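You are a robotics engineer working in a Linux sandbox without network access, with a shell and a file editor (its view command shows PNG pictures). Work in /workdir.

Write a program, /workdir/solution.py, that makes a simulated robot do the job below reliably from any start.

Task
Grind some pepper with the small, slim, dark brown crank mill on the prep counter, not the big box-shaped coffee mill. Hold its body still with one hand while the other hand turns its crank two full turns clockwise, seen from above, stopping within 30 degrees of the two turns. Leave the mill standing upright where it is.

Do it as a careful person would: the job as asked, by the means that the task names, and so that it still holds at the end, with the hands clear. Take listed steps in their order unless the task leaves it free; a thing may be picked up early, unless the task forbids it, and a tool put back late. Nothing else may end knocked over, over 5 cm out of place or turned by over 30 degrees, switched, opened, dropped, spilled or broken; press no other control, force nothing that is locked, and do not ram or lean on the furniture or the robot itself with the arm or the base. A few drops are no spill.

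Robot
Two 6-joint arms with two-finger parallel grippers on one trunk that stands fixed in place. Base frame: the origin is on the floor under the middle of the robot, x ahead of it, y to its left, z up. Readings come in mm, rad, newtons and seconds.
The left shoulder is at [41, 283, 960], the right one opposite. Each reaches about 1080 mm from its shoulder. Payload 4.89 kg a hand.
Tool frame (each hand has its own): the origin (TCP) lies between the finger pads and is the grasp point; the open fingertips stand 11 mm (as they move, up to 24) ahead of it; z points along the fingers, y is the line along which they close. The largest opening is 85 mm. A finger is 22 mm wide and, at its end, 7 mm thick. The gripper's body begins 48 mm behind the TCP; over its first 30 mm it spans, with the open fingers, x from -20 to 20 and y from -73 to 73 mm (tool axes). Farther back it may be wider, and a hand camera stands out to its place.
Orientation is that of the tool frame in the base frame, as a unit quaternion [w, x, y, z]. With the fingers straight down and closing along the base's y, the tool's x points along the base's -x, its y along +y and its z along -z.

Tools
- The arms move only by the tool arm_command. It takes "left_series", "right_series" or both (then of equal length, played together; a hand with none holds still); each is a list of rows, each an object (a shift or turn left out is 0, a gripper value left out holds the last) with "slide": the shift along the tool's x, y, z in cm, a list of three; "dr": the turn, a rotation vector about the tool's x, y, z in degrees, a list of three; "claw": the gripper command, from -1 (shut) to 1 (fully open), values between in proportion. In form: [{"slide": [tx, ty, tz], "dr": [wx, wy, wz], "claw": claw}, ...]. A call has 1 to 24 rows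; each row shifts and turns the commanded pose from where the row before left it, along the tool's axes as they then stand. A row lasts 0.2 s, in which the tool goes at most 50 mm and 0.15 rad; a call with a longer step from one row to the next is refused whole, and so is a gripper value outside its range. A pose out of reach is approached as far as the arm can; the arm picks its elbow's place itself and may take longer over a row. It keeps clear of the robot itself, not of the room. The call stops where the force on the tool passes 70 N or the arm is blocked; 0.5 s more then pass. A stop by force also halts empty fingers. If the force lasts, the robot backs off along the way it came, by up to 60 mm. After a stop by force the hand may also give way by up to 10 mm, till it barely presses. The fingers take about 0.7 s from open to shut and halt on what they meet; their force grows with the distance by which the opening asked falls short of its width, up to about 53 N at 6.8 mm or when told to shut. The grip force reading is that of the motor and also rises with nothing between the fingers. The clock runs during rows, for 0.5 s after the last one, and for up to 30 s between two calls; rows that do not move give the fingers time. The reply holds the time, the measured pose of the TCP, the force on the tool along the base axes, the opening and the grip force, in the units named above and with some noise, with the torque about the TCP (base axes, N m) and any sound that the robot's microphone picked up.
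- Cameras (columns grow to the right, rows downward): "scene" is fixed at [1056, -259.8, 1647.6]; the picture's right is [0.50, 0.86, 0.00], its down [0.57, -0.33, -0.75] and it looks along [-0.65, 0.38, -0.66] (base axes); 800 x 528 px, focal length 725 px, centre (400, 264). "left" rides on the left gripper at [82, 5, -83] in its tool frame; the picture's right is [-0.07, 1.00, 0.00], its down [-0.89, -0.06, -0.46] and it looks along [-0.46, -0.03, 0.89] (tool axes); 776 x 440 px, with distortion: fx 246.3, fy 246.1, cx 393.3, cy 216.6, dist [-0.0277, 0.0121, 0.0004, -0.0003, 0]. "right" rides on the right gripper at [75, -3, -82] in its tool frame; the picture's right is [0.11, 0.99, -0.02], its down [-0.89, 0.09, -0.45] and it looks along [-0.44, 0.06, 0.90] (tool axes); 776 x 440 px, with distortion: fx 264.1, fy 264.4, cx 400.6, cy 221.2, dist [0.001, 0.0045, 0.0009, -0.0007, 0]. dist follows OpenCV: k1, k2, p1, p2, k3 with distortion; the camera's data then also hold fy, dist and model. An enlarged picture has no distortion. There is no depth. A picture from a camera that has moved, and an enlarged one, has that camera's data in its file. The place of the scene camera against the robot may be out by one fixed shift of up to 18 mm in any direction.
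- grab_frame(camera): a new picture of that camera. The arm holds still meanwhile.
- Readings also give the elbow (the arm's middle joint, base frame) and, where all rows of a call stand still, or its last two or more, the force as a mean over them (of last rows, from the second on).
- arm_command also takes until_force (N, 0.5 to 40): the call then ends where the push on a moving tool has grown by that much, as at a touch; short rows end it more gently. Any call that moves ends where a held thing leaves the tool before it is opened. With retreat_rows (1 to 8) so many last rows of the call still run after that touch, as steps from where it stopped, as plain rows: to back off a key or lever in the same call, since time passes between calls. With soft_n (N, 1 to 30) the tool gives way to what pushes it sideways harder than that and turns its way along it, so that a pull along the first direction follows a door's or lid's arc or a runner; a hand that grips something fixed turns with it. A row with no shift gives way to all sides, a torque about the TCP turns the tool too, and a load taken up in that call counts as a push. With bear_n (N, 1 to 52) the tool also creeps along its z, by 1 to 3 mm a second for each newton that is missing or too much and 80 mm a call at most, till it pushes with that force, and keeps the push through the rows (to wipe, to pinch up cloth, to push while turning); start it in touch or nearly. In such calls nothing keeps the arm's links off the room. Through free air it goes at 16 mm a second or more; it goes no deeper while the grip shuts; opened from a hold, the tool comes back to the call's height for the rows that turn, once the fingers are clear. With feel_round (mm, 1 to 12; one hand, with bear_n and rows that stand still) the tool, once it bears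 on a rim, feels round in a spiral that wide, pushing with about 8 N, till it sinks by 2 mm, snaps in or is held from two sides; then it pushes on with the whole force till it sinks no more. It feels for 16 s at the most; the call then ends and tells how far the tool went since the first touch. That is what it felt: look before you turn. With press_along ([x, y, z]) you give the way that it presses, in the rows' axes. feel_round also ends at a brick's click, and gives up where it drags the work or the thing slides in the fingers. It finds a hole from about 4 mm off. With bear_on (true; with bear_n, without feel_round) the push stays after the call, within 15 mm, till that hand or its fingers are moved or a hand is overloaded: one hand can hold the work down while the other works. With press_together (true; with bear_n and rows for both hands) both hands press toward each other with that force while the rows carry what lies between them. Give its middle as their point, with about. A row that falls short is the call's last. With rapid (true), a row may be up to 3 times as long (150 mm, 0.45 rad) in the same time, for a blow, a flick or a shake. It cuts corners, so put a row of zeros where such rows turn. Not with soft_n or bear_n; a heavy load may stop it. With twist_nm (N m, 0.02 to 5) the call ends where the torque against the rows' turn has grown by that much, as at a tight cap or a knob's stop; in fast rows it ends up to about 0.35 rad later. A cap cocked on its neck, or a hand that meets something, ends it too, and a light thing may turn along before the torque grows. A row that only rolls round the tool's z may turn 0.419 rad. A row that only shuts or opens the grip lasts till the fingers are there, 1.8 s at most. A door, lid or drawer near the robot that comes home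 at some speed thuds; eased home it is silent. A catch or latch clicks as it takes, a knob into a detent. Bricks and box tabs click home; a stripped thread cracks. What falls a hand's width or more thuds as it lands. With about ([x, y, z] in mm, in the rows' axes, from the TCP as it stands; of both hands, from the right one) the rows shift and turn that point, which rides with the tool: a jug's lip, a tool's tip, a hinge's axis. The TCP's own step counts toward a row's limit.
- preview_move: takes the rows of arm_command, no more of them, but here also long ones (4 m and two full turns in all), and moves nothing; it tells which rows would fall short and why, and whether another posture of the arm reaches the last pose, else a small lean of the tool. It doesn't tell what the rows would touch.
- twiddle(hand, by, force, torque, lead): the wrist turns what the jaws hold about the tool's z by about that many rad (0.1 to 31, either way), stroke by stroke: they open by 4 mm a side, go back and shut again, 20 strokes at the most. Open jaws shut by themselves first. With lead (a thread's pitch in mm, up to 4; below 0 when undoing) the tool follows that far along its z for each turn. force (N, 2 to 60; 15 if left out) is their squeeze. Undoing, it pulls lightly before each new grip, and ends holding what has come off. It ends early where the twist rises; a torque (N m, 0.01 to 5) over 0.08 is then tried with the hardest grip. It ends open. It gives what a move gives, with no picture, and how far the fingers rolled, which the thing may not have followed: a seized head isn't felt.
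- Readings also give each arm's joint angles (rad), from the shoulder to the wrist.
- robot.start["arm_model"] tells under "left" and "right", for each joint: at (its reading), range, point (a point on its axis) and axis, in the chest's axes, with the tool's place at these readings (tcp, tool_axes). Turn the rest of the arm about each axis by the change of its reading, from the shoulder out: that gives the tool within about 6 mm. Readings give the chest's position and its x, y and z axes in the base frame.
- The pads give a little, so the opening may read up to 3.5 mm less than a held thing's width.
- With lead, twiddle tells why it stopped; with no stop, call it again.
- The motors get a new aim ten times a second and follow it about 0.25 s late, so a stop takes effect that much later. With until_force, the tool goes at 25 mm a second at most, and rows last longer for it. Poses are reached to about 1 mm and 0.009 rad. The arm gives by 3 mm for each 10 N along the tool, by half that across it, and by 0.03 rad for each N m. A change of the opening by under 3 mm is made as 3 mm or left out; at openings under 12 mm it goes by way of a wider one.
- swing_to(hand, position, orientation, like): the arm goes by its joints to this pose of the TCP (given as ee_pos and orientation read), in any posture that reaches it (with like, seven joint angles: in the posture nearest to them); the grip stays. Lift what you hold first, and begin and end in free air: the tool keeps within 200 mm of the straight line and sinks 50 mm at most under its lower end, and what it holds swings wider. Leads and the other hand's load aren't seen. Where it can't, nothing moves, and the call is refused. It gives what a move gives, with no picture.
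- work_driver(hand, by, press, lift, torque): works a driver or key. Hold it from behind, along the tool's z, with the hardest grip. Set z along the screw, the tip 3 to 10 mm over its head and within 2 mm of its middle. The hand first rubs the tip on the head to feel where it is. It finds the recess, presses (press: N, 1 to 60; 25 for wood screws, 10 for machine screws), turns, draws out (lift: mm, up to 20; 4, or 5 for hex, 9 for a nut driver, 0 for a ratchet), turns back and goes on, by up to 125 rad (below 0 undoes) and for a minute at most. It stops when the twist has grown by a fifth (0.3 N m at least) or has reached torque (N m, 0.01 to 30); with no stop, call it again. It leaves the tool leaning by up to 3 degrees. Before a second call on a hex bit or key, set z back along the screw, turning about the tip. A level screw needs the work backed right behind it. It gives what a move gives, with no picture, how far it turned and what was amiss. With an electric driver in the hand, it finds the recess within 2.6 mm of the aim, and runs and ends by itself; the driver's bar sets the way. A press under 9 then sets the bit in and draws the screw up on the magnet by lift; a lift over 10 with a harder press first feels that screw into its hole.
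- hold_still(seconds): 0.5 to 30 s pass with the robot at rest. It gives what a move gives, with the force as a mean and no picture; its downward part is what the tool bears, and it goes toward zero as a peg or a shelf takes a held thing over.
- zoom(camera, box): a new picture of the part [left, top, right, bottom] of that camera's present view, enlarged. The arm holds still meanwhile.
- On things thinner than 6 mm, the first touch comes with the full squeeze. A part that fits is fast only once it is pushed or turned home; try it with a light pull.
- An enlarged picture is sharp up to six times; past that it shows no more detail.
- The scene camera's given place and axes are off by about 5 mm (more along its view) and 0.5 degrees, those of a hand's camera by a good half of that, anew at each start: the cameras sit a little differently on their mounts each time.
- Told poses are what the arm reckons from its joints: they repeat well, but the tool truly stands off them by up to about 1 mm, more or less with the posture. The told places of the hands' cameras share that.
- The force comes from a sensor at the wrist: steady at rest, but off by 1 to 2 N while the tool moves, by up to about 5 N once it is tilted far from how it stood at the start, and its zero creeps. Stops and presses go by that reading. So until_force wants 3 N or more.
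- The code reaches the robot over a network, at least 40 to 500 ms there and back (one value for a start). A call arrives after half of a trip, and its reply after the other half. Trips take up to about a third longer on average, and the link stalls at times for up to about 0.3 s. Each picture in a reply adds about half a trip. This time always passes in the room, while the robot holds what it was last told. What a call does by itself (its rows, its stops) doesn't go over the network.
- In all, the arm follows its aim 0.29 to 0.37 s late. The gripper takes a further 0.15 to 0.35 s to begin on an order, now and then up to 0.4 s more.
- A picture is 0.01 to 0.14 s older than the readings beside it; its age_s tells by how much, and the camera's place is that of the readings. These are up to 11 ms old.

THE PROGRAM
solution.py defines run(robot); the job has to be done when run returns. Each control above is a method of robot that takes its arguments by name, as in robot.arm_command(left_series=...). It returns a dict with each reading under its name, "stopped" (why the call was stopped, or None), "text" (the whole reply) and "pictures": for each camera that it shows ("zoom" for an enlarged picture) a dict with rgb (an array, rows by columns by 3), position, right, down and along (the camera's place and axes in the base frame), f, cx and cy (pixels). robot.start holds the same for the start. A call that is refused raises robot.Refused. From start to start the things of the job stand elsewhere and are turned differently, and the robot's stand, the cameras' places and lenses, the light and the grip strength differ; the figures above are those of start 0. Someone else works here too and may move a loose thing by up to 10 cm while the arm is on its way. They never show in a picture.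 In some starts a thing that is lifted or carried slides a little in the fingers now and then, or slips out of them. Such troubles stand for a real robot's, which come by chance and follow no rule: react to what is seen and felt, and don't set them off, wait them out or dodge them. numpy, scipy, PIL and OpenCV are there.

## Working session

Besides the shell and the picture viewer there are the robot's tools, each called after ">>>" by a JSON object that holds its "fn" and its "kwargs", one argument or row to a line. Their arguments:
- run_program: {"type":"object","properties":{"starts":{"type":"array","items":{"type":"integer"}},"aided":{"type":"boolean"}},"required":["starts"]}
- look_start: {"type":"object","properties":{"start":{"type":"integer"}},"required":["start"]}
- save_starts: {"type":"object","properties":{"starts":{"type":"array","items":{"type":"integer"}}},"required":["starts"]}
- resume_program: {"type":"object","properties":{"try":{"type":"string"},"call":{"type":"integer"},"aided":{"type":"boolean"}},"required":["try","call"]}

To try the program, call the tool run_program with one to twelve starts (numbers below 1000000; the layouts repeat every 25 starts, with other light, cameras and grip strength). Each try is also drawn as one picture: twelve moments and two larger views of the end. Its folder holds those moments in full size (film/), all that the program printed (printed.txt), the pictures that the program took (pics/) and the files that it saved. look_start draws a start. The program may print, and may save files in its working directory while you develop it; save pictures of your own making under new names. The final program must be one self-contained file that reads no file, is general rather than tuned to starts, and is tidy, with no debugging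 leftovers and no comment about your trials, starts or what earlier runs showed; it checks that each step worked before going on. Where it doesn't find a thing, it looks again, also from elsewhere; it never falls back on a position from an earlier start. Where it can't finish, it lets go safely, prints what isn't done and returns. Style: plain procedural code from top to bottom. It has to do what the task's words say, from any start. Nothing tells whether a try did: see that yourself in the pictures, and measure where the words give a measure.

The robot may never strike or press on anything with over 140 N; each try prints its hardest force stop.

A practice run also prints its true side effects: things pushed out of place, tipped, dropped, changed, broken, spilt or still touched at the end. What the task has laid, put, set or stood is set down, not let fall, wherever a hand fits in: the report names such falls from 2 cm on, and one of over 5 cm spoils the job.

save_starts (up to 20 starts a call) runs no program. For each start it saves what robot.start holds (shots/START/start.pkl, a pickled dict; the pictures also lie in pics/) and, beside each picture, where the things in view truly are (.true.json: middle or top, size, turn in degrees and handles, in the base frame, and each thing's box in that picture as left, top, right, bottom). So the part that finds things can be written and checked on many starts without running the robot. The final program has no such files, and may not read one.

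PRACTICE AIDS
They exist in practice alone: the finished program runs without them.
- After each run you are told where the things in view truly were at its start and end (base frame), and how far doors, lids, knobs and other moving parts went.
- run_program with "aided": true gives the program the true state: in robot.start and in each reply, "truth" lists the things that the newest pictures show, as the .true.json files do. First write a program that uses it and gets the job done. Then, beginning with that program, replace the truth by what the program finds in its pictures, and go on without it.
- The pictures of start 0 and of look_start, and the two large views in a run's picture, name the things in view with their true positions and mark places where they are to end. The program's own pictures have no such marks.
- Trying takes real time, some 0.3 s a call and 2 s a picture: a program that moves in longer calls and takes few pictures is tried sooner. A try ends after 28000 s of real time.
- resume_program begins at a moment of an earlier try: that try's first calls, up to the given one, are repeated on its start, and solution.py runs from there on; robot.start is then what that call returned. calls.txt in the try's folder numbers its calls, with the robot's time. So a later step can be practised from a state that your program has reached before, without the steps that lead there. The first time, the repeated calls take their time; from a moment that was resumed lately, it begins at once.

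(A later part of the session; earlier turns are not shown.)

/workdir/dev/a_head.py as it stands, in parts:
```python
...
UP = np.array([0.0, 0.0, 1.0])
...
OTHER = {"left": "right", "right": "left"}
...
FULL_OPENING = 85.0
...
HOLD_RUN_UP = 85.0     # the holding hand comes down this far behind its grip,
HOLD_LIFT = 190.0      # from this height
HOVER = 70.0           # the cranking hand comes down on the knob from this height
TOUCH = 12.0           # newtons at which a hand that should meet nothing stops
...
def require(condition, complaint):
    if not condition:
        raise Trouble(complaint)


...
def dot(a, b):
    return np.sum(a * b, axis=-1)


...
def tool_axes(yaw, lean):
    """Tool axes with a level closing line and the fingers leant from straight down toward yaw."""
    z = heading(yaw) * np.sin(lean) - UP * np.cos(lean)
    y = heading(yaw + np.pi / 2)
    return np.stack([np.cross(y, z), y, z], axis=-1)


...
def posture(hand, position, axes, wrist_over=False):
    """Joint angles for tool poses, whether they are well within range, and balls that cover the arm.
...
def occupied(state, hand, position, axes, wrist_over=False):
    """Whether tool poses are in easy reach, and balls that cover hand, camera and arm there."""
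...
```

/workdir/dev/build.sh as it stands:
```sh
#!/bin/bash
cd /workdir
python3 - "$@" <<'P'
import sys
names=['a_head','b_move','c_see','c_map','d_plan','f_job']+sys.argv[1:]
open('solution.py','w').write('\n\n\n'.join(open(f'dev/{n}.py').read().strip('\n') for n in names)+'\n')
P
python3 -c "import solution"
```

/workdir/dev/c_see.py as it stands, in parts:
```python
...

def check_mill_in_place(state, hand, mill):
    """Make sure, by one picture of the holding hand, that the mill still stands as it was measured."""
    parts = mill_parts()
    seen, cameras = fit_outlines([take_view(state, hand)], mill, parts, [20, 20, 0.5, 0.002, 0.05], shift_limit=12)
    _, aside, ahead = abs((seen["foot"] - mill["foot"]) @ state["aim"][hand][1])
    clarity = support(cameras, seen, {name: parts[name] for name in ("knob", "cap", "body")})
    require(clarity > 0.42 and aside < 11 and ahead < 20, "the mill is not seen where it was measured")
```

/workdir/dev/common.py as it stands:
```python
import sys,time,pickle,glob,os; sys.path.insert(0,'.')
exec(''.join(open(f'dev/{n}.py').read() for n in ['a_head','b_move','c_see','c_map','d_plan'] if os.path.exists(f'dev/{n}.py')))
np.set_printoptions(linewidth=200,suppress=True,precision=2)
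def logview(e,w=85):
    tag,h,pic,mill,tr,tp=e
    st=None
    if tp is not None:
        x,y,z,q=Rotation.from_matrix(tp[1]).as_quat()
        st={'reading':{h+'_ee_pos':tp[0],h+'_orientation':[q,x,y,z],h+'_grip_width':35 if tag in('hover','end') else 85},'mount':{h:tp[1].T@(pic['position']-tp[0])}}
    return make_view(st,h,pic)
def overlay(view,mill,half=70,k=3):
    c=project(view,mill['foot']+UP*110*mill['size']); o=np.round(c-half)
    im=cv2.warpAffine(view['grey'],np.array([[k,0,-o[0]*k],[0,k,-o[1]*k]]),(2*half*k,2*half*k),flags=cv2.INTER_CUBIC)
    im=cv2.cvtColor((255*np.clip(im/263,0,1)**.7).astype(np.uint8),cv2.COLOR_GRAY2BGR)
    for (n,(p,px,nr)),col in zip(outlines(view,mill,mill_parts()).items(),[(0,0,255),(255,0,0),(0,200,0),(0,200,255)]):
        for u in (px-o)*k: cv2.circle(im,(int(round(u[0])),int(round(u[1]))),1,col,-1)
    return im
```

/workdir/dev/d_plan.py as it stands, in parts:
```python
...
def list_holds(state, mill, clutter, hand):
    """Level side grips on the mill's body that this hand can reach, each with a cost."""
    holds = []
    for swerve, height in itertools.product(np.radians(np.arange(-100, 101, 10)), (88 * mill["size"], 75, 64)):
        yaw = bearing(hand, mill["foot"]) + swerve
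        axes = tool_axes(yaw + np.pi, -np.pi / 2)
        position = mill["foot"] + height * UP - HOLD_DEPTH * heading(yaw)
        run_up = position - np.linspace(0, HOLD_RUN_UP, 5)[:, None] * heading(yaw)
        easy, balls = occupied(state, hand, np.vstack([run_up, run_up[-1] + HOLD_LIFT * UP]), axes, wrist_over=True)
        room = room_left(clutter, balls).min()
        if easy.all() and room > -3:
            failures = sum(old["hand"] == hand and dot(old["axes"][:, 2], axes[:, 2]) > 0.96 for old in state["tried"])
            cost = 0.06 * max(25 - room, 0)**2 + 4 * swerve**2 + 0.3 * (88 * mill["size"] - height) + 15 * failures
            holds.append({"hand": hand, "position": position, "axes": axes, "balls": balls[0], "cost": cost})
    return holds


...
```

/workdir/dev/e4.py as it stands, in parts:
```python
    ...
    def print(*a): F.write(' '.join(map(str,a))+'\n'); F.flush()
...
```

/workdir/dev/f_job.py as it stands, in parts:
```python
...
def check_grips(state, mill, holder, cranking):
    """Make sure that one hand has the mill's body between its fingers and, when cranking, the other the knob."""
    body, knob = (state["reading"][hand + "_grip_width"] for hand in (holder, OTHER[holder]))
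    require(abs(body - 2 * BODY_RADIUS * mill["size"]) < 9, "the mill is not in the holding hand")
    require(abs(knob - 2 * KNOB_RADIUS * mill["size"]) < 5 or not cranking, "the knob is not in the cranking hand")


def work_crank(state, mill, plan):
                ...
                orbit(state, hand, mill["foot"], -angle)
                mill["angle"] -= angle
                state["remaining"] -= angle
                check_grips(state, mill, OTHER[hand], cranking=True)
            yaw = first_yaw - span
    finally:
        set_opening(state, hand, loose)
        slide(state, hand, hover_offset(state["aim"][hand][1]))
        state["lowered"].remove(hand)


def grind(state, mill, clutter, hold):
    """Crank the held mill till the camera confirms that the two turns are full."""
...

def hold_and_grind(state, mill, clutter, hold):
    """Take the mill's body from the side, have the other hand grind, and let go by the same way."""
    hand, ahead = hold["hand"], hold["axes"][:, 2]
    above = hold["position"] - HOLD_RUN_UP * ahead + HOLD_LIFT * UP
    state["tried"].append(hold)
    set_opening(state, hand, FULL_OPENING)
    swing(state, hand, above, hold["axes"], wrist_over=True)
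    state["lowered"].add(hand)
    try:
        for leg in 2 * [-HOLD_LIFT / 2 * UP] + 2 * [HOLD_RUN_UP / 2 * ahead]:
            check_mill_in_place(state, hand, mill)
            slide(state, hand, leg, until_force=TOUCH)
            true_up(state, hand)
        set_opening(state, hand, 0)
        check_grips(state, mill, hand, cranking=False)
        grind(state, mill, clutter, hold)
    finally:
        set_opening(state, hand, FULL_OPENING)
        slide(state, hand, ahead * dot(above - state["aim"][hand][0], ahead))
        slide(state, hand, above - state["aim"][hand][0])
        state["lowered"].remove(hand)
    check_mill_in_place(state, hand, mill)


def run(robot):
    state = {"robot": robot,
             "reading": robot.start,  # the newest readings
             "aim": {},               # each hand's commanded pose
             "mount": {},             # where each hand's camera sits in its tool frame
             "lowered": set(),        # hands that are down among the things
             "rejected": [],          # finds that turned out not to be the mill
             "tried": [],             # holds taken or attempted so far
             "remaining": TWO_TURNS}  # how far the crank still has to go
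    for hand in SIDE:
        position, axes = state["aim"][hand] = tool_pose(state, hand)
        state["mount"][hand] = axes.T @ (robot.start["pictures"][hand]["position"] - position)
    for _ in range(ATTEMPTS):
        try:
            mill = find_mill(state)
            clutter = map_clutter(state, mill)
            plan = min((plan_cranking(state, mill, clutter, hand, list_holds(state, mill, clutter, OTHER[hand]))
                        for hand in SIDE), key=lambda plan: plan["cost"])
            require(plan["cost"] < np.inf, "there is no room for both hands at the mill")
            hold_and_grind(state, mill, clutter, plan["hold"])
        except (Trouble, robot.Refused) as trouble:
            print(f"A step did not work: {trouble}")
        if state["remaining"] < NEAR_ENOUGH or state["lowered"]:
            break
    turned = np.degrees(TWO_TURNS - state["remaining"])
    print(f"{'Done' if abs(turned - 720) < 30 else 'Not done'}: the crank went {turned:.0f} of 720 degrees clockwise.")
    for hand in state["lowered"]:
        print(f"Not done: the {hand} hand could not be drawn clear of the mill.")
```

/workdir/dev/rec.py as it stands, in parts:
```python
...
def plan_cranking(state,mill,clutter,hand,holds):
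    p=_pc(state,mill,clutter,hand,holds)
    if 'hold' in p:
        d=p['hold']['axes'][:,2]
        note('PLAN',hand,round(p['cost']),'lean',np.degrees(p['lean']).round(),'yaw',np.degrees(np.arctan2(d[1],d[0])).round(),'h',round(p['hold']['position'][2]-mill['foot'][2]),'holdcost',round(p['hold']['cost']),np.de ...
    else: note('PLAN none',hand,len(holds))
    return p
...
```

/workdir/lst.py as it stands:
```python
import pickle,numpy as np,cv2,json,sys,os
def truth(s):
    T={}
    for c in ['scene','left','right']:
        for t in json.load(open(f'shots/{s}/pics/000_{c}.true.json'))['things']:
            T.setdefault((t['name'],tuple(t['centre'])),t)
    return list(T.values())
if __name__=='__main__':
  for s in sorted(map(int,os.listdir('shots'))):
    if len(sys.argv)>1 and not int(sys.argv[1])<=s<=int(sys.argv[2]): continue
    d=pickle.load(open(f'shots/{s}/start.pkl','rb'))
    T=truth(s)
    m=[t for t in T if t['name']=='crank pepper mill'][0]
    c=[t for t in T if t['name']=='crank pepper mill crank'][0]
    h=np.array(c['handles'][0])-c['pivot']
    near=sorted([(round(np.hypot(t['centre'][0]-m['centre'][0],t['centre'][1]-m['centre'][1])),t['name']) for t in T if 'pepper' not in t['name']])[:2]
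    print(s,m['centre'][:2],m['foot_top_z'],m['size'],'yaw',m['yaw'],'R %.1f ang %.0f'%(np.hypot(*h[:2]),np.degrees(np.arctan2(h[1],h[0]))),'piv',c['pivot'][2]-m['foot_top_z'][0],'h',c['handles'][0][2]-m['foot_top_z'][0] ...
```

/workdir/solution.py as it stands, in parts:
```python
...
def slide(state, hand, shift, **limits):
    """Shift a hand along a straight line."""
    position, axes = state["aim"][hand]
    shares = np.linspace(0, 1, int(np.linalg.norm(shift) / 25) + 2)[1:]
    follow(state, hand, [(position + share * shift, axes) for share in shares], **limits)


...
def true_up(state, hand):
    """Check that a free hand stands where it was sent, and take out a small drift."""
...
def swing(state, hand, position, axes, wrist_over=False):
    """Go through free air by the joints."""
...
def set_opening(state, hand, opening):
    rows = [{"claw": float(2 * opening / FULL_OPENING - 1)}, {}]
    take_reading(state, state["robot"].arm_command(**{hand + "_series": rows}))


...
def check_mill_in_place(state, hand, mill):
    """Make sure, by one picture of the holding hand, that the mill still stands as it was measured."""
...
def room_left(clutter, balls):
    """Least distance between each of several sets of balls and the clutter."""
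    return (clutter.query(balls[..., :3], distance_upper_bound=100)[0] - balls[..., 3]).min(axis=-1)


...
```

View /tmp/a.png

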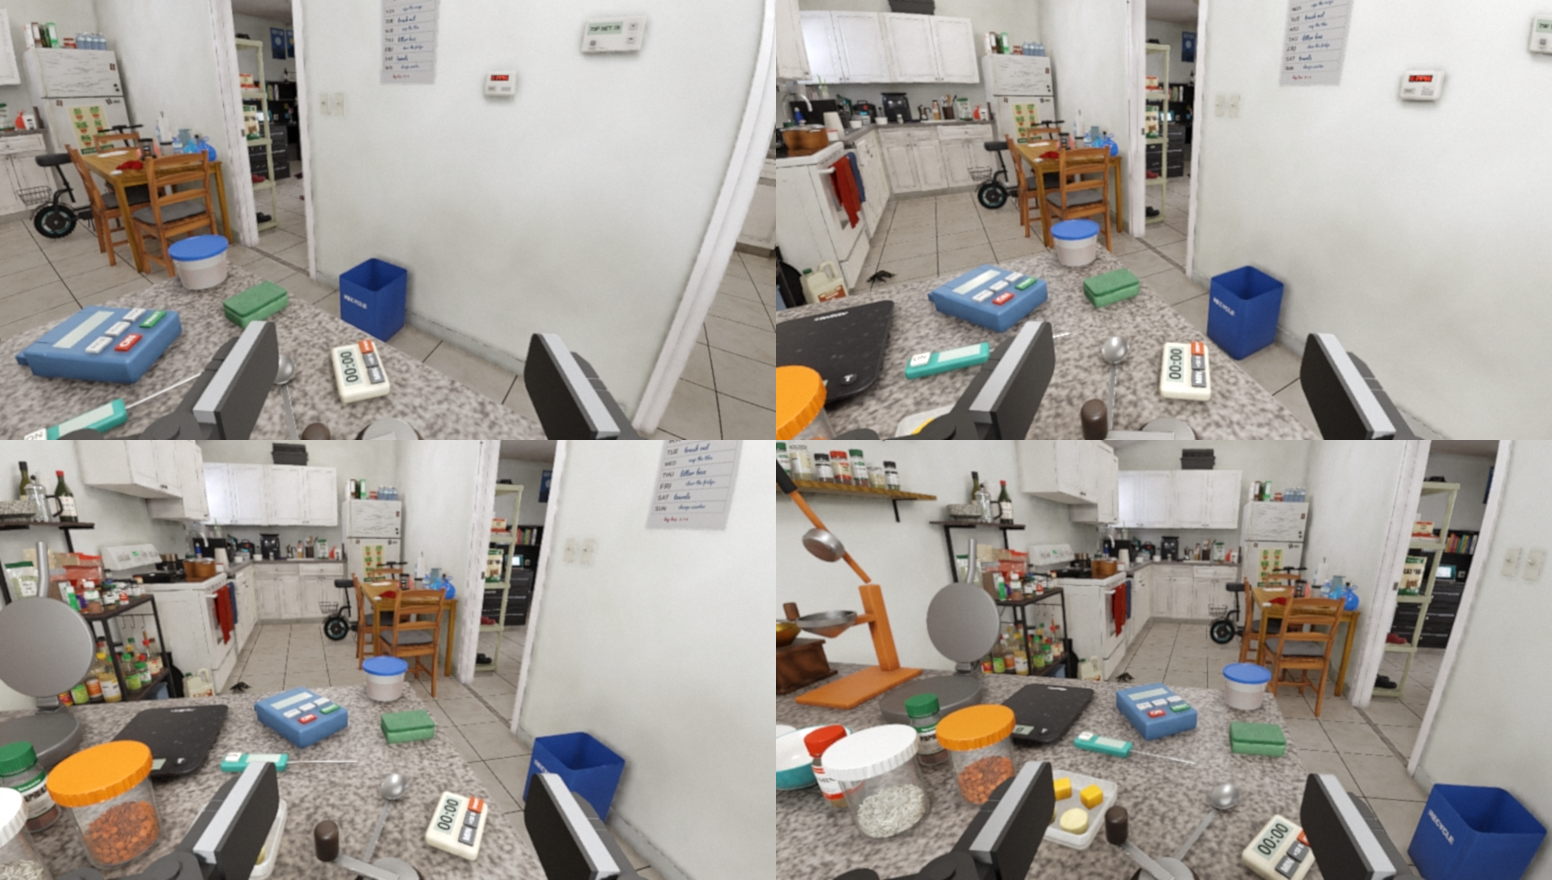

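```bash
cd /workdir && cat > dev/cams.py <<'E'
import glob,json,numpy as np,re,pickle,sys
from scipy.spatial.transform import Rotation as R
rows=[]
for d in sorted(glob.glob('shots/*'),key=lambda d:int(d.split('/')[1])):
    s=pickle.load(open(d+'/start.pkl','rb'))
    for h in('left','right'):
        p=s['pictures'][h]; w,x,y,z=s[h+'_orientation']; A=R.from_quat([x,y,z,w]).as_matrix()
        al=A.T@np.array(p['along']); m=A.T@(np.array(p['position'])-s[h+'_ee_pos']); rt=A.T@np.array(p['right'])
        tilt=np.degrees(np.arctan2(-al[0],al[2])); H,W=p['rgb'].shape[:2]
        g=p['rgb'].mean(axis=2)
        rows.append((int(d.split('/')[1]),h=='left',p['f'],tilt,tilt+np.degrees(np.arctan((H-p['cy'])/p['f'])),tilt-np.degrees(np.arctan(p['cy']/p['f'])),np.degrees(np.arcsin(al[1])),np.degrees(np.arcsin(rt[0])),*m,W,H,np.median(g)))
r=np.array(rows); np.set_printoptions(suppress=True,precision=1,linewidth=200)
print('start left f tilt bottom top pan roll mx my mz W H grey',len(r))
for q in(0,5,50,95,100): print(q,np.percentile(r,q,axis=0))
print(r[np.argsort(r[:,4])[:8]])
print(r[np.argsort(r[:,2])[:4]])
print(r[np.argsort(r[:,-1])[:4]])
E
python3 dev/cams.py
```

```text
start left f tilt bottom top pan roll mx my mz W H grey 50
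0 [  0.    0.  227.2  20.7  57.2 -22.5  -4.1  -6.   74.2  -6.2 -86.8 776.  440.  107.3]
5 [  1.    0.  229.4  21.3  59.2 -21.4  -3.4  -4.6  75.2  -4.6 -86.6 776.  440.  114.1]
50 [ 12.    0.5 261.8  25.3  65.2 -14.3  -0.2  -1.2  79.1   0.2 -83.9 776.  440.  138.2]
95 [ 23.    1.  318.4  29.2  72.7  -7.4   3.6   4.2  83.8   5.2 -80.3 776.  440.  168.3]
100 [ 24.    1.  344.7  30.4  74.2  -2.7   3.9   6.1  86.2   5.4 -79.7 776.  440.  189.3]
[[  9.    0.  301.3  20.7  57.2 -15.1   0.1  -4.7  75.2   5.2 -83.3 776.  440.  156.7]
 [  1.    0.  278.6  20.8  58.2 -18.4   3.    0.3  74.8   2.4 -81.1 776.  440.  133. ]
 [  6.    0.  312.5  24.6  59.  -11.3   0.1   1.9  75.2  -3.3 -81.4 776.  440.  149. ]
 [ 10.    1.  273.   21.4  59.4 -18.3  -3.1  -5.1  76.5  -3.1 -84.7 776.  440.  128.7]
 [ 11.    1.  319.6  26.1  59.7  -9.4  -2.1   1.2  79.2   5.4 -79.7 776.  440.  165.3]
 [  3.    0.  260.4  21.3  60.3 -20.1  -2.6  -3.4  75.5  -4.2 -84.1 776.  440.  124.3]
 [  9.    1.  304.4  24.7  60.3 -11.4   0.1   3.2  76.    3.2 -84.9 776.  440.  153.3]
 [ 19.    0.  296.6  23.   60.6 -12.5   3.6  -3.3  79.    3.2 -82.9 776.  440.  149. ]]
[[ 18.    0.  227.2  24.4  67.1 -21.   -3.   -0.4  79.1  -1.6 -80.7 776.  440.  140. ]
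 [ 17.    1.  227.4  30.4  74.2 -13.9  -0.2  -3.   78.3  -4.3 -81.2 776.  440.  120.3]
 [ 12.    0.  228.4  22.   65.4 -22.5   3.   -3.1  80.3   5.4 -84.1 776.  440.  143.7]
 [  8.    0.  230.7  21.4  65.6 -21.7  -4.1   2.4  79.2  -0.9 -82.4 776.  440.  170.7]]
[[  5.    0.  235.6  29.4  72.7 -13.3  -0.8   1.9  78.6   1.5 -85.2 776.  440.  107.3]
 [ 20.    1.  267.9  23.8  62.3 -16.5   2.9   4.3  76.8   3.3 -85.1 776.  440.  112. ]
 [ 12.    1.  263.1  24.8  65.8 -13.9   1.3  -2.6  86.2   4.1 -86.6 776.  440.  113.3]
 [ 14.    0.  233.   28.5  71.9 -14.8   0.9  -3.6  79.8  -3.9 -84.5 776.  440.  115. ]]
```

>>> {"fn": "save_starts", "kwargs": {
  "starts": [200,201,202,203,204,205,206,207,208,209,210,211,212,213,214,215,216,217,218,219]
}}

```text
shots/200: start.pkl, pics/000_scene.true.json, pics/000_right.true.json, pics/000_left.true.json
shots/201: start.pkl, pics/000_scene.true.json, pics/000_right.true.json, pics/000_left.true.json
shots/202: start.pkl, pics/000_scene.true.json, pics/000_right.true.json, pics/000_left.true.json
shots/203: start.pkl, pics/000_scene.true.json, pics/000_right.true.json, pics/000_left.true.json
shots/204: start.pkl, pics/000_scene.true.json, pics/000_right.true.json, pics/000_left.true.json
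shots/205: start.pkl, pics/000_scene.true.json, pics/000_right.true.json, pics/000_left.true.json
shots/206: start.pkl, pics/000_scene.true.json, pics/000_right.true.json, pics/000_left.true.json
shots/207: start.pkl, pics/000_scene.true.json, pics/000_right.true.json, pics/000_left.true.json
shots/208: start.pkl, pics/000_scene.true.json, pics/000_right.true.json, pics/000_left.true.json
shots/209: start.pkl, pics/000_scene.true.json, pics/000_right.true.json, pics/000_left.true.json
shots/210: start.pkl, pics/000_scene.true.json, pics/000_right.true.json, pics/000_left.true.json
shots/211: start.pkl, pics/000_scene.true.json, pics/000_right.true.json, pics/000_left.true.json
shots/212: start.pkl, pics/000_scene.true.json, pics/000_right.true.json, pics/000_left.true.json
shots/213: start.pkl, pics/000_scene.true.json, pics/000_right.true.json, pics/000_left.true.json
shots/214: start.pkl, pics/000_scene.true.json, pics/000_right.true.json, pics/000_left.true.json
shots/215: start.pkl, pics/000_scene.true.json, pics/000_right.true.json, pics/000_left.true.json
shots/216: start.pkl, pics/000_scene.true.json, pics/000_right.true.json, pics/000_left.true.json
shots/217: start.pkl, pics/000_scene.true.json, pics/000_right.true.json, pics/000_left.true.json
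shots/218: start.pkl, pics/000_scene.true.json, pics/000_right.true.json, pics/000_left.true.json
shots/219: start.pkl, pics/000_scene.true.json, pics/000_right.true.json, pics/000_left.true.json
```

>>> {"fn": "save_starts", "kwargs": {
  "starts": [220,221,222,223,224,225,226,227,228,229,230,231,232,233,234,235,236,237,238,239]
}}

```text
shots/220: start.pkl, pics/000_scene.true.json, pics/000_right.true.json, pics/000_left.true.json
shots/221: start.pkl, pics/000_scene.true.json, pics/000_right.true.json, pics/000_left.true.json
shots/222: start.pkl, pics/000_scene.true.json, pics/000_right.true.json, pics/000_left.true.json
shots/223: start.pkl, pics/000_scene.true.json, pics/000_right.true.json, pics/000_left.true.json
shots/224: start.pkl, pics/000_scene.true.json, pics/000_right.true.json, pics/000_left.true.json
shots/225: start.pkl, pics/000_scene.true.json, pics/000_right.true.json, pics/000_left.true.json
shots/226: start.pkl, pics/000_scene.true.json, pics/000_right.true.json, pics/000_left.true.json
shots/227: start.pkl, pics/000_scene.true.json, pics/000_right.true.json, pics/000_left.true.json
shots/228: start.pkl, pics/000_scene.true.json, pics/000_right.true.json, pics/000_left.true.json
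shots/229: start.pkl, pics/000_scene.true.json, pics/000_right.true.json, pics/000_left.true.json
shots/230: start.pkl, pics/000_scene.true.json, pics/000_right.true.json, pics/000_left.true.json
shots/231: start.pkl, pics/000_scene.true.json, pics/000_right.true.json, pics/000_left.true.json
shots/232: start.pkl, pics/000_scene.true.json, pics/000_right.true.json, pics/000_left.true.json
shots/233: start.pkl, pics/000_scene.true.json, pics/000_right.true.json, pics/000_left.true.json
shots/234: start.pkl, pics/000_scene.true.json, pics/000_right.true.json, pics/000_left.true.json
shots/235: start.pkl, pics/000_scene.true.json, pics/000_right.true.json, pics/000_left.true.json
shots/236: start.pkl, pics/000_scene.true.json, pics/000_right.true.json, pics/000_left.true.json
shots/237: start.pkl, pics/000_scene.true.json, pics/000_right.true.json, pics/000_left.true.json
shots/238: start.pkl, pics/000_scene.true.json, pics/000_right.true.json, pics/000_left.true.json
shots/239: start.pkl, pics/000_scene.true.json, pics/000_right.true.json, pics/000_left.true.json
```

>>> {"fn": "save_starts", "kwargs": {
  "starts": [240,241,242,243,244,245,246,247,248,249,250,251,252,253,254,255,256,257,258,259]
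}}

```text
shots/240: start.pkl, pics/000_scene.true.json, pics/000_right.true.json, pics/000_left.true.json
shots/241: start.pkl, pics/000_scene.true.json, pics/000_right.true.json, pics/000_left.true.json
shots/242: start.pkl, pics/000_scene.true.json, pics/000_right.true.json, pics/000_left.true.json
shots/243: start.pkl, pics/000_scene.true.json, pics/000_right.true.json, pics/000_left.true.json
shots/244: start.pkl, pics/000_scene.true.json, pics/000_right.true.json, pics/000_left.true.json
shots/245: start.pkl, pics/000_scene.true.json, pics/000_right.true.json, pics/000_left.true.json
shots/246: start.pkl, pics/000_scene.true.json, pics/000_right.true.json, pics/000_left.true.json
shots/247: start.pkl, pics/000_scene.true.json, pics/000_right.true.json, pics/000_left.true.json
shots/248: start.pkl, pics/000_scene.true.json, pics/000_right.true.json, pics/000_left.true.json
shots/249: start.pkl, pics/000_scene.true.json, pics/000_right.true.json, pics/000_left.true.json
shots/250: start.pkl, pics/000_scene.true.json, pics/000_right.true.json, pics/000_left.true.json
shots/251: start.pkl, pics/000_scene.true.json, pics/000_right.true.json, pics/000_left.true.json
shots/252: start.pkl, pics/000_scene.true.json, pics/000_right.true.json, pics/000_left.true.json
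shots/253: start.pkl, pics/000_scene.true.json, pics/000_right.true.json, pics/000_left.true.json
shots/254: start.pkl, pics/000_scene.true.json, pics/000_right.true.json, pics/000_left.true.json
shots/255: start.pkl, pics/000_scene.true.json, pics/000_right.true.json, pics/000_left.true.json
shots/256: start.pkl, pics/000_scene.true.json, pics/000_right.true.json, pics/000_left.true.json
shots/257: start.pkl, pics/000_scene.true.json, pics/000_right.true.json, pics/000_left.true.json
shots/258: start.pkl, pics/000_scene.true.json, pics/000_right.true.json, pics/000_left.true.json
shots/259: start.pkl, pics/000_scene.true.json, pics/000_right.true.json, pics/000_left.true.json
```

>>> {"fn": "save_starts", "kwargs": {
  "starts": [260,261,262,263,264,265,266,267,268,269,270,271,272,273,274,275,276,277,278,279]
}}

```text
shots/260: start.pkl, pics/000_scene.true.json, pics/000_right.true.json, pics/000_left.true.json
shots/261: start.pkl, pics/000_scene.true.json, pics/000_right.true.json, pics/000_left.true.json
shots/262: start.pkl, pics/000_scene.true.json, pics/000_right.true.json, pics/000_left.true.json
shots/263: start.pkl, pics/000_scene.true.json, pics/000_right.true.json, pics/000_left.true.json
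shots/264: start.pkl, pics/000_scene.true.json, pics/000_right.true.json, pics/000_left.true.json
shots/265: start.pkl, pics/000_scene.true.json, pics/000_right.true.json, pics/000_left.true.json
shots/266: start.pkl, pics/000_scene.true.json, pics/000_right.true.json, pics/000_left.true.json
shots/267: start.pkl, pics/000_scene.true.json, pics/000_right.true.json, pics/000_left.true.json
shots/268: start.pkl, pics/000_scene.true.json, pics/000_right.true.json, pics/000_left.true.json
shots/269: start.pkl, pics/000_scene.true.json, pics/000_right.true.json, pics/000_left.true.json
shots/270: start.pkl, pics/000_scene.true.json, pics/000_right.true.json, pics/000_left.true.json
shots/271: start.pkl, pics/000_scene.true.json, pics/000_right.true.json, pics/000_left.true.json
shots/272: start.pkl, pics/000_scene.true.json, pics/000_right.true.json, pics/000_left.true.json
shots/273: start.pkl, pics/000_scene.true.json, pics/000_right.true.json, pics/000_left.true.json
shots/274: start.pkl, pics/000_scene.true.json, pics/000_right.true.json, pics/000_left.true.json
shots/275: start.pkl, pics/000_scene.true.json, pics/000_right.true.json, pics/000_left.true.json
shots/276: start.pkl, pics/000_scene.true.json, pics/000_right.true.json, pics/000_left.true.json
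shots/277: start.pkl, pics/000_scene.true.json, pics/000_right.true.json, pics/000_left.true.json
shots/278: start.pkl, pics/000_scene.true.json, pics/000_right.true.json, pics/000_left.true.json
shots/279: start.pkl, pics/000_scene.true.json, pics/000_right.true.json, pics/000_left.true.json
```

>>> {"fn": "save_starts", "kwargs": {
  "starts": [280,281,282,283,284,285,286,287,288,289,290,291,292,293,294,295,296,297,298,299]
}}

```text
shots/280: start.pkl, pics/000_scene.true.json, pics/000_right.true.json, pics/000_left.true.json
shots/281: start.pkl, pics/000_scene.true.json, pics/000_right.true.json, pics/000_left.true.json
shots/282: start.pkl, pics/000_scene.true.json, pics/000_right.true.json, pics/000_left.true.json
shots/283: start.pkl, pics/000_scene.true.json, pics/000_right.true.json, pics/000_left.true.json
shots/284: start.pkl, pics/000_scene.true.json, pics/000_right.true.json, pics/000_left.true.json
shots/285: start.pkl, pics/000_scene.true.json, pics/000_right.true.json, pics/000_left.true.json
shots/286: start.pkl, pics/000_scene.true.json, pics/000_right.true.json, pics/000_left.true.json
shots/287: start.pkl, pics/000_scene.true.json, pics/000_right.true.json, pics/000_left.true.json
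shots/288: start.pkl, pics/000_scene.true.json, pics/000_right.true.json, pics/000_left.true.json
shots/289: start.pkl, pics/000_scene.true.json, pics/000_right.true.json, pics/000_left.true.json
shots/290: start.pkl, pics/000_scene.true.json, pics/000_right.true.json, pics/000_left.true.json
shots/291: start.pkl, pics/000_scene.true.json, pics/000_right.true.json, pics/000_left.true.json
shots/292: start.pkl, pics/000_scene.true.json, pics/000_right.true.json, pics/000_left.true.json
shots/293: start.pkl, pics/000_scene.true.json, pics/000_right.true.json, pics/000_left.true.json
shots/294: start.pkl, pics/000_scene.true.json, pics/000_right.true.json, pics/000_left.true.json
shots/295: start.pkl, pics/000_scene.true.json, pics/000_right.true.json, pics/000_left.true.json
shots/296: start.pkl, pics/000_scene.true.json, pics/000_right.true.json, pics/000_left.true.json
shots/297: start.pkl, pics/000_scene.true.json, pics/000_right.true.json, pics/000_left.true.json
shots/298: start.pkl, pics/000_scene.true.json, pics/000_right.true.json, pics/000_left.true.json
shots/299: start.pkl, pics/000_scene.true.json, pics/000_right.true.json, pics/000_left.true.json
```

```bash
cd /workdir && ls shots | wc -l && python3 dev/cams.py && python3 - <<'E'
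import glob,json,numpy as np,pickle
rows={}
for d in sorted(glob.glob('/workdir/shots/*'),key=lambda d:int(d.split('/')[-1])):
    n=int(d.split('/')[-1]); m=None
    for f in glob.glob(d+'/pics/*.true.json'):
        j=json.load(open(f)); L=j if isinstance(j,list) else j.get('things',j)
        for t in L:
            if t['name']=='crank pepper mill': m=t
    rows.setdefault(n%25,[]).append((n,None if m is None else (round(m['centre'][0]),round(m['centre'][1]),round(m['foot_top_z'][0]),round(m['size'][2]/110,2))))
for k,v in rows.items(): print(k,' '.join(str(b).replace(' ','') for a,b in v))
E
```

```text
125
start left f tilt bottom top pan roll mx my mz W H grey 250
0 [  0.    0.  222.2  20.5  55.2 -23.   -4.1  -6.9  74.2  -6.6 -86.9 776.  440.   98.3]
5 [  6.    0.  227.5  21.1  58.2 -20.8  -3.4  -5.   75.5  -5.6 -86.5 776.  440.  112. ]
50 [237.    0.5 263.6  25.2  65.  -14.3   0.1  -0.3  80.   -0.1 -83.5 776.  440.  137.3]
95 [293.    1.  316.1  29.6  71.9  -7.9   3.7   5.   85.    5.5 -80.4 776.  440.  170.5]
100 [299.    1.  346.6  30.4  74.4  -2.7   4.1   7.   86.4   6.5 -79.6 776.  440.  196.3]
[[254.    1.  321.6  20.6  55.2 -13.5   2.5  -0.9  81.1   5.6 -82.3 776.  440.  163.7]
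 [267.    0.  309.1  21.9  56.5 -14.4  -1.2   4.5  85.1   1.  -84.7 776.  440.  115.7]
 [287.    1.  283.2  20.6  56.7 -18.9  -0.   -2.7  78.7  -2.1 -84.9 776.  440.  112. ]
 [254.    0.  315.3  22.9  56.8 -13.   -0.9   3.1  78.1  -5.8 -85.8 776.  440.  147. ]
 [224.    0.  342.1  24.7  56.9  -8.6  -0.8  -0.3  77.4   1.6 -82.2 776.  440.  159.7]
 [  9.    0.  301.3  20.7  57.2 -15.1   0.1  -4.7  75.2   5.2 -83.3 776.  440.  156.7]
 [223.    1.  311.4  21.7  57.2 -13.3  -1.9   2.4  79.8   5.5 -85.9 776.  440.  162. ]
 [235.    0.  326.5  22.1  57.5 -10.4   4.   -3.9  83.9  -2.1 -85.7 776.  440.  148.3]]
[[230.    0.  222.2  26.6  70.7 -18.8  -3.   -5.3  79.6   0.7 -83.5 776.  440.  117.7]
 [249.    0.  222.3  26.6  71.  -18.4  -2.6  -4.7  77.4   0.9 -85.  776.  440.  118. ]
 [286.    0.  222.4  22.2  66.4 -23.   -1.5  -6.1  80.3  -4.2 -85.1 776.  440.  145.7]
 [274.    1.  223.4  27.   71.9 -17.3   2.7   6.2  86.4  -0.8 -86.7 776.  440.  142.7]]
[[280.    0.  272.8  25.2  63.4 -14.3  -2.8  -2.2  84.   -0.4 -86.5 776.  440.   98.3]
 [261.    1.  265.1  23.   63.  -16.3   1.9   2.2  77.2  -0.4 -80.9 776.  440.  101. ]
 [263.    1.  268.6  23.3  62.7 -16.    0.3  -3.3  82.5   4.8 -85.3 776.  440.  102.7]
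 [267.    1.  292.8  22.8  59.7 -14.2  -0.5  -1.9  86.    4.3 -86.  776.  440.  102.7]]
0 (769,96,964,1.06) (769,96,964,1.06) (769,96,964,1.06) (769,96,964,1.06) (769,96,964,1.06)
1 (872,-81,933,1.04) (872,-81,933,1.04) (872,-81,933,1.04) (872,-81,933,1.04) (872,-81,933,1.04)
2 (394,115,863,0.95) (394,115,863,0.95) (394,115,863,0.95) (394,115,863,0.95) (394,115,863,0.95)
3 (359,154,876,0.97) (359,154,876,0.97) (359,154,876,0.97) (359,154,876,0.97) (359,154,876,0.97)
4 (573,15,934,1.04) (573,15,934,1.04) (573,15,934,1.04) (573,15,934,1.04) (573,15,934,1.04)
5 (916,-12,966,1.07) (916,-12,966,1.07) (916,-12,966,1.07) (916,-12,966,1.07) (916,-12,966,1.07)
6 (838,88,947,1.06) (838,88,947,1.06) (838,88,947,1.06) (838,88,947,1.06) (838,88,947,1.06)
7 (442,-134,882,0.97) (442,-134,882,0.97) (442,-134,882,0.97) (442,-134,882,0.97) (442,-134,882,0.97)
8 (484,-133,922,1.04) (484,-133,922,1.04) (484,-133,922,1.04) (484,-133,922,1.04) (484,-133,922,1.04)
9 (697,-26,940,1.05) (697,-26,940,1.05) (697,-26,940,1.05) (697,-26,940,1.05) (697,-26,940,1.05)
10 (481,258,858,0.96) (481,258,858,0.96) (481,258,858,0.96) (481,258,858,0.96) (481,258,858,0.96)
11 (582,37,936,1.05) (582,37,936,1.05) (582,37,936,1.05) (582,37,936,1.05) (582,37,936,1.05)
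12 (502,235,840,0.95) (502,235,840,0.95) (502,235,840,0.95) (502,235,840,0.95) (502,235,840,0.95)
13 (466,-145,832,0.93) (466,-145,832,0.93) (466,-145,832,0.93) (466,-145,832,0.93) (466,-145,832,0.93)
14 (424,87,868,0.96) (424,87,868,0.96) (424,87,868,0.96) (424,87,868,0.96) (424,87,868,0.96)
15 (581,162,847,0.95) (581,162,847,0.95) (581,162,847,0.95) (581,162,847,0.95) (581,162,847,0.95)
16 (573,-138,832,0.94) (573,-138,832,0.94) (573,-138,832,0.94) (573,-138,832,0.94) (573,-138,832,0.94)
17 (438,139,822,0.92) (438,139,822,0.92) (438,139,822,0.92) (438,139,822,0.92) (438,139,822,0.92)
18 (551,47,856,0.94) (551,47,856,0.94) (551,47,856,0.94) (551,47,856,0.94) (551,47,856,0.94)
19 (547,50,944,1.05) (547,49,944,1.05) (547,49,944,1.05) (547,49,944,1.05) (547,49,944,1.05)
20 (646,-69,979,1.08) (646,-69,979,1.08) (646,-69,979,1.08) (646,-69,979,1.08) (646,-69,979,1.08)
21 (617,-16,971,1.07) (617,-16,971,1.07) (617,-16,971,1.07) (617,-16,971,1.07) (617,-16,971,1.07)
22 (689,-66,945,1.06) (689,-66,945,1.06) (689,-66,945,1.06) (689,-66,945,1.06) (689,-66,945,1.06)
23 (742,-24,936,1.05) (742,-24,936,1.05) (742,-24,936,1.05) (742,-24,936,1.05) (742,-24,936,1.05)
24 (631,-68,940,1.05) (631,-68,940,1.05) (631,-68,940,1.05) (631,-68,940,1.05) (631,-68,940,1.05)
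```

```bash
cd /workdir && cat dev/t_reach.py; echo ------; cat dev/t_plan.py; grep -n "HOLD_DIP" dev/*.py solution.py | head
```

```text
exec(open('dev/common.py').read())
state={'mount':{h:np.array([82,0,-84.]) for h in SIDE},'tried':[],'remaining':TWO_TURNS}
cl=KDTree(np.zeros((0,3)))
for z in map(float,sys.argv[1:]):
    print('z',z)
    for x in (270,320,360,400,440):
        row=[]
        for y in (0,30,60,90):
            m={'foot':np.array([x,y,z]),'size':z/900,'angle':1.}
            p=min((plan_cranking(state,m,cl,h,list_holds(state,m,cl,OTHER[h])) for h in SIDE),key=lambda p:p['cost'])
            row.append('%3.0f %s l%3.0f n%2d'%(p['cost'],p['hand'][0],np.degrees(p['lean']),len(p['strokes'])) if 'hold' in p else '   none       ')
        print(x,' | '.join(row),flush=True)
------
import sys,time,pickle; sys.path.insert(0,'.')
exec(open('dev/a_head.py').read()+open('dev/d_plan.py').read())
from lst import truth
def room_left(c,b): return np.zeros(b.shape[:-2],bool),np.zeros(b.shape[:-2])
for s in [0,1,2,3,5,6,9,11,13,22,23]:
    T=truth(s)
    m=[t for t in T if t['name']=='crank pepper mill'][0]
    mill={'foot':np.array([*m['centre'][:2],m['foot_top_z'][0]]),'size':m['size'][2]/110,'angle':np.radians(m['yaw'])}
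    st={'mount':{h:np.array([82,0,-83.]) for h in SIDE}}
    t0=time.time(); o=''
    for h in SIDE:
        H=list_holds(st,mill,None,OTHER[h]); b=plan_cranking(st,mill,None,h,H,TWO_TURNS)
        o+=f" | {h[0]} "+(f"c{b['cost']:.0f} lean{np.degrees(b['lean']):.0f} n{len(b['strokes'])} hold{np.degrees(np.arctan2(b['hold']['axes'][1,2],b['hold']['axes'][0,2])):.0f} h{b['hold']['position'][2]-mill['foot'][2]:.0f}" if 'hold' in b else 'none')
    print(s,mill['foot'],o,'%.1fs'%(time.time()-t0))
```

```bash
cd /workdir && python3 - <<'E'
def sub(p,old,new):
    s=open(p).read(); assert s.count(old)==1,(p,old); open(p,'w').write(s.replace(old,new))
sub('dev/a_head.py','''HOLD_LIFT = 190.0      # from this height
''','''HOLD_LIFT = 190.0      # from this height,
HOLD_DIP = 0.33        # where it dips by this angle to have the mill in its camera's view
''')
sub('dev/d_plan.py','''        axes = tool_axes(yaw + np.pi, -np.pi / 2)
''','''        axes, dipped = (tool_axes(yaw + np.pi, dip - np.pi / 2) for dip in (0, HOLD_DIP))
''')
sub('dev/d_plan.py','''        easy, balls = occupied(state, hand, np.vstack([run_up, run_up[-1] + HOLD_LIFT * UP]), axes, wrist_over=True)
        room = room_left(clutter, balls).min()
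        if easy.all() and room > -3:
''','''        above = run_up[-1] + HOLD_LIFT * UP
        easy, balls = occupied(state, hand, np.vstack([run_up, above]), axes, wrist_over=True)
        room = room_left(clutter, balls).min()
        if easy.all() and posture(hand, above, dipped, wrist_over=True)[1] and room > -3:
''')
sub('dev/d_plan.py','''            holds.append({"hand": hand, "position": position, "axes": axes, "balls": balls[0], "cost": cost})
''','''            holds.append({"hand": hand, "above": above, "axes": axes, "dipped": dipped, "balls": balls[0],
                          "cost": cost})
''')
sub('dev/f_job.py','''    hand, ahead = hold["hand"], hold["axes"][:, 2]
    above = hold["position"] - HOLD_RUN_UP * ahead + HOLD_LIFT * UP
    state["tried"].append(hold)
    set_opening(state, hand, FULL_OPENING)
    swing(state, hand, above, hold["axes"], wrist_over=True)
    state["lowered"].add(hand)
    try:
        for leg in 2 * [-HOLD_LIFT / 2 * UP] + 2 * [HOLD_RUN_UP / 2 * ahead]:
''','''    hand, above, ahead = hold["hand"], hold["above"], hold["axes"][:, 2]
    state["tried"].append(hold)
    set_opening(state, hand, FULL_OPENING)
    swing(state, hand, above, hold["dipped"], wrist_over=True)
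    check_mill_in_place(state, hand, mill)
    swing(state, hand, above, hold["axes"], wrist_over=True)
    state["lowered"].add(hand)
    try:
        slide(state, hand, -HOLD_LIFT / 2 * UP, until_force=TOUCH)
        for leg in (-HOLD_LIFT / 2 * UP, HOLD_RUN_UP / 2 * ahead, HOLD_RUN_UP / 2 * ahead):
''')
sub('dev/f_job.py','''        state["lowered"].remove(hand)
    check_mill_in_place(state, hand, mill)
''','''        state["lowered"].remove(hand)
    swing(state, hand, above, hold["dipped"], wrist_over=True)
    check_mill_in_place(state, hand, mill)
''')
sub('dev/rec.py',"round(p['hold']['position'][2]-mill['foot'][2])","round(p['hold']['above'][2]-HOLD_LIFT-mill['foot'][2])")
E
dev/build.sh; grep -n '"position"\]' solution.py | grep hold
cat > dev/t_dip.py <<'E'
import sys,glob,json,importlib.util,numpy as np
from scipy.spatial import KDTree
from multiprocessing import Pool
def load(p,n):
    sp=importlib.util.spec_from_file_location(n,p); m=importlib.util.module_from_spec(sp); sp.loader.exec_module(m); return m
A,B=load('dev/final_v1.py','a'),load('solution.py','b')
def one(n):
    for f in glob.glob(f'shots/{n}/pics/*.true.json'):
        j=json.load(open(f)); L=j if isinstance(j,list) else j.get('things',j)
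        for t in L:
            if t['name']=='crank pepper mill': m=t
    mill={'foot':np.array([*m['centre'][:2],m['foot_top_z'][0]]),'size':m['size'][2]/110,'angle':np.radians(m['yaw'])}
    st={'mount':{h:np.array([82,0,-84.]) for h in A.SIDE},'tried':[],'remaining':A.TWO_TURNS}; cl=KDTree(np.zeros((0,3)))
    o=str(n)
    for M in(A,B):
        o+=' |'
        for h in M.SIDE:
            H=M.list_holds(st,mill,cl,M.OTHER[h]); p=M.plan_cranking(st,mill,cl,h,H)
            o+=' %2d:%3.0f'%(len(H)//3,p['cost'])
    # joint jump between dipped and level
    J=[abs(B.posture(x['hand'],x['above'],x['axes'],True)[0]-B.posture(x['hand'],x['above'],x['dipped'],True)[0]).max() for h in B.SIDE for x in B.list_holds(st,mill,cl,h)]
    return o+' jump %.2f'%max(J)
with Pool(4) as P: print('\n'.join(P.map(one,range(25))))
E
time OMP_NUM_THREADS=1 python3 dev/t_dip.py
```

```text
0 |  8: 25  8: 37 |  7: 25  8: 37 jump 0.90
1 |  8: 48  8: 40 |  7: 48  4: 48 jump 0.87
2 |  6:  5  5: 10 |  6:  5  5: 10 jump 0.78
3 |  6:  6  6: 10 |  6:  6  6: 10 jump 0.76
4 |  7:  7  8:  7 |  7:  7  8:  7 jump 0.74
5 |  7: 57  7: 52 |  2: 81  2: 73 jump 0.71
6 |  8: 35  8: 47 |  5: 41  8: 47 jump 0.85
7 |  4: 12  7:  6 |  4: 12  7:  6 jump 0.73
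8 |  5:  8  7:  7 |  5:  8  7:  7 jump 0.71
9 |  8: 19  8: 15 |  8: 19  8: 15 jump 0.87
10 |  8:  6  5: 16 |  8:  6  5: 16 jump 0.84
11 |  7:  7  8:  8 |  7:  7  8:  8 jump 0.74
12 |  8:  5  5: 13 |  8:  5  5: 13 jump 0.84
13 |  5:  8  8:  5 |  5:  8  8:  5 jump 0.73
14 |  8:  6  4: 12 |  8:  6  4: 12 jump 0.78
15 |  8:  7  8:  5 |  8:  7  8:  5 jump 0.85
16 |  8:  5  8:  5 |  8:  5  8:  5 jump 0.86
17 |  7:  5  4: 11 |  7:  5  4: 11 jump 0.75
18 |  8:  5 10:  6 |  8:  5 10:  6 jump 0.80
19 |  7:  7  9:  7 |  7:  7  9:  7 jump 0.78
20 |  7: 25  8:  8 |  7: 25  8:  8 jump 0.87
21 |  7: 12  7:  7 |  7: 12  7:  7 jump 0.71
22 |  7: 26  8: 12 |  7: 26  8: 12 jump 0.85
23 |  8: 26  8: 21 |  8: 26  8: 21 jump 0.85
24 |  8: 15  8:  8 |  8: 15  8:  8 jump 0.87
real	0m16.837s
user	0m27.590s
sys	0m1.267s
```

```bash
cd /workdir && python3 - <<'E'
def sub(p,old,new):
    s=open(p).read(); assert s.count(old)==1,(p,old); open(p,'w').write(s.replace(old,new))
sub('dev/a_head.py','''HOLD_DIP = 0.33        # where it dips by this angle to have the mill in its camera's view
''','''HOLD_SIGHT = 120.0     # and from this height on its camera has the mill in view
''')
sub('dev/d_plan.py','''        axes, dipped = (tool_axes(yaw + np.pi, dip - np.pi / 2) for dip in (0, HOLD_DIP))
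''','''        axes = tool_axes(yaw + np.pi, -np.pi / 2)
''')
sub('dev/d_plan.py','''        above = run_up[-1] + HOLD_LIFT * UP
        easy, balls = occupied(state, hand, np.vstack([run_up, above]), axes, wrist_over=True)
        room = room_left(clutter, balls).min()
        if easy.all() and posture(hand, above, dipped, wrist_over=True)[1] and room > -3:
''','''        easy, balls = occupied(state, hand, np.vstack([run_up, run_up[-1] + HOLD_LIFT * UP]), axes, wrist_over=True)
        room = room_left(clutter, balls).min()
        if easy.all() and room > -3:
''')
sub('dev/d_plan.py','''            holds.append({"hand": hand, "above": above, "axes": axes, "dipped": dipped, "balls": balls[0],
                          "cost": cost})
''','''            holds.append({"hand": hand, "position": position, "axes": axes, "balls": balls[0], "cost": cost})
''')
sub('dev/rec.py',"round(p['hold']['above'][2]-HOLD_LIFT-mill['foot'][2])","round(p['hold']['position'][2]-mill['foot'][2])")
s=open('dev/f_job.py').read()
a=s.index('def hold_and_grind'); b=s.index('def run(robot)')
s=s[:a]+'''def hold_and_grind(state, mill, clutter, hold):
    """Take the mill's body from the side, have the other hand grind, and let go by the same way."""
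    hand, ahead = hold["hand"], hold["axes"][:, 2]
    above = hold["position"] - HOLD_RUN_UP * ahead + HOLD_LIFT * UP
    state["tried"].append(hold)
    set_opening(state, hand, FULL_OPENING)
    swing(state, hand, above, hold["axes"], wrist_over=True)
    state["lowered"].add(hand)
    try:
        slide(state, hand, (HOLD_SIGHT - HOLD_LIFT) * UP, until_force=TOUCH)
        for leg in (-HOLD_SIGHT * UP, HOLD_RUN_UP / 2 * ahead, HOLD_RUN_UP / 2 * ahead):
            require(mill_in_place(state, hand, mill), "the mill is not seen where it was measured")
            slide(state, hand, leg, until_force=TOUCH)
            true_up(state, hand)
        set_opening(state, hand, 0)
        check_grips(state, mill, hand, cranking=False)
        grind(state, mill, clutter, hold)
    finally:
        set_opening(state, hand, FULL_OPENING)
        slide(state, hand, ahead * dot(above - state["aim"][hand][0], ahead))
        standing = mill_in_place(state, hand, mill)
        slide(state, hand, above - state["aim"][hand][0])
        state["lowered"].remove(hand)
    require(standing, "the mill is not seen standing in its place after it was let go")


'''+s[b:]
open('dev/f_job.py','w').write(s)
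sub('dev/c_see.py','''def check_mill_in_place(state, hand, mill):
    """Make sure, by one picture of the holding hand, that the mill still stands as it was measured."""
''','''def mill_in_place(state, hand, mill):
    """Whether a new picture of the holding hand shows the mill standing as it was measured."""
''')
sub('dev/c_see.py','''    require(clarity > 0.42 and aside < 11 and ahead < 20, "the mill is not seen where it was measured")
''','''    return clarity > 0.42 and aside < 11 and ahead < 20
''')
E
dev/build.sh; diff dev/final_v1.py solution.py; cat dev/fault.py; dev/build.sh rec
```

```text
47c47,48
< HOLD_LIFT = 190.0      # from this height
---
> HOLD_LIFT = 190.0      # from this height,
> HOLD_SIGHT = 120.0     # and from this height on its camera has the mill in view
496,497c497,498
< def check_mill_in_place(state, hand, mill):
<     """Make sure, by one picture of the holding hand, that the mill still stands as it was measured."""
---
> def mill_in_place(state, hand, mill):
>     """Whether a new picture of the holding hand shows the mill standing as it was measured."""
502c503
<     require(clarity > 0.42 and aside < 11 and ahead < 20, "the mill is not seen where it was measured")
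---
>     return clarity > 0.42 and aside < 11 and ahead < 20
717,718c718,720
<         for leg in 2 * [-HOLD_LIFT / 2 * UP] + 2 * [HOLD_RUN_UP / 2 * ahead]:
<             check_mill_in_place(state, hand, mill)
---
>         slide(state, hand, (HOLD_SIGHT - HOLD_LIFT) * UP, until_force=TOUCH)
>         for leg in (-HOLD_SIGHT * UP, HOLD_RUN_UP / 2 * ahead, HOLD_RUN_UP / 2 * ahead):
>             require(mill_in_place(state, hand, mill), "the mill is not seen where it was measured")
726a729
>         standing = mill_in_place(state, hand, mill)
729c732
<     check_mill_in_place(state, hand, mill)
---
>     require(standing, "the mill is not seen standing in its place after it was let go")
_n={}
def _case(x): return abs(_mill['foot'][0]-x)<4
def _count(k): _n[k]=_n.get(k,0)+1; return _n[k]
_lh=list_holds
def list_holds(state,mill,clutter,hand):
    H=_lh(state,mill,clutter,hand)
    if _case(394): H=[h for h in H if posture(hand,h['position'],h['axes'],True)[0][5]>0]
    return H
_sm=search_mill
def search_mill(v,r):
    f=_sm(v,r)
    if _case(582):
        k=_count('s')
        if k<3: f=f+[[0,-200,0],[150,130,0]][k-1]
    return f
_fm=fit_mill
def fit_mill(v,g,known):
    m=_fm(v,g,known); k=_count('f')
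    if _case(484) and k==3: m['angle']+=.9
    if _case(442) and k==2: m['angle']+=.9
    if _case(573) and k==2: m['angle']+=.33
    return m
_or=orbit
def orbit(state,hand,c,a):
    if _case(573) and a<0 and _count('o')==3: set_opening(state,hand,60); slide(state,hand,50*UP)
    _or(state,hand,c,a)
```

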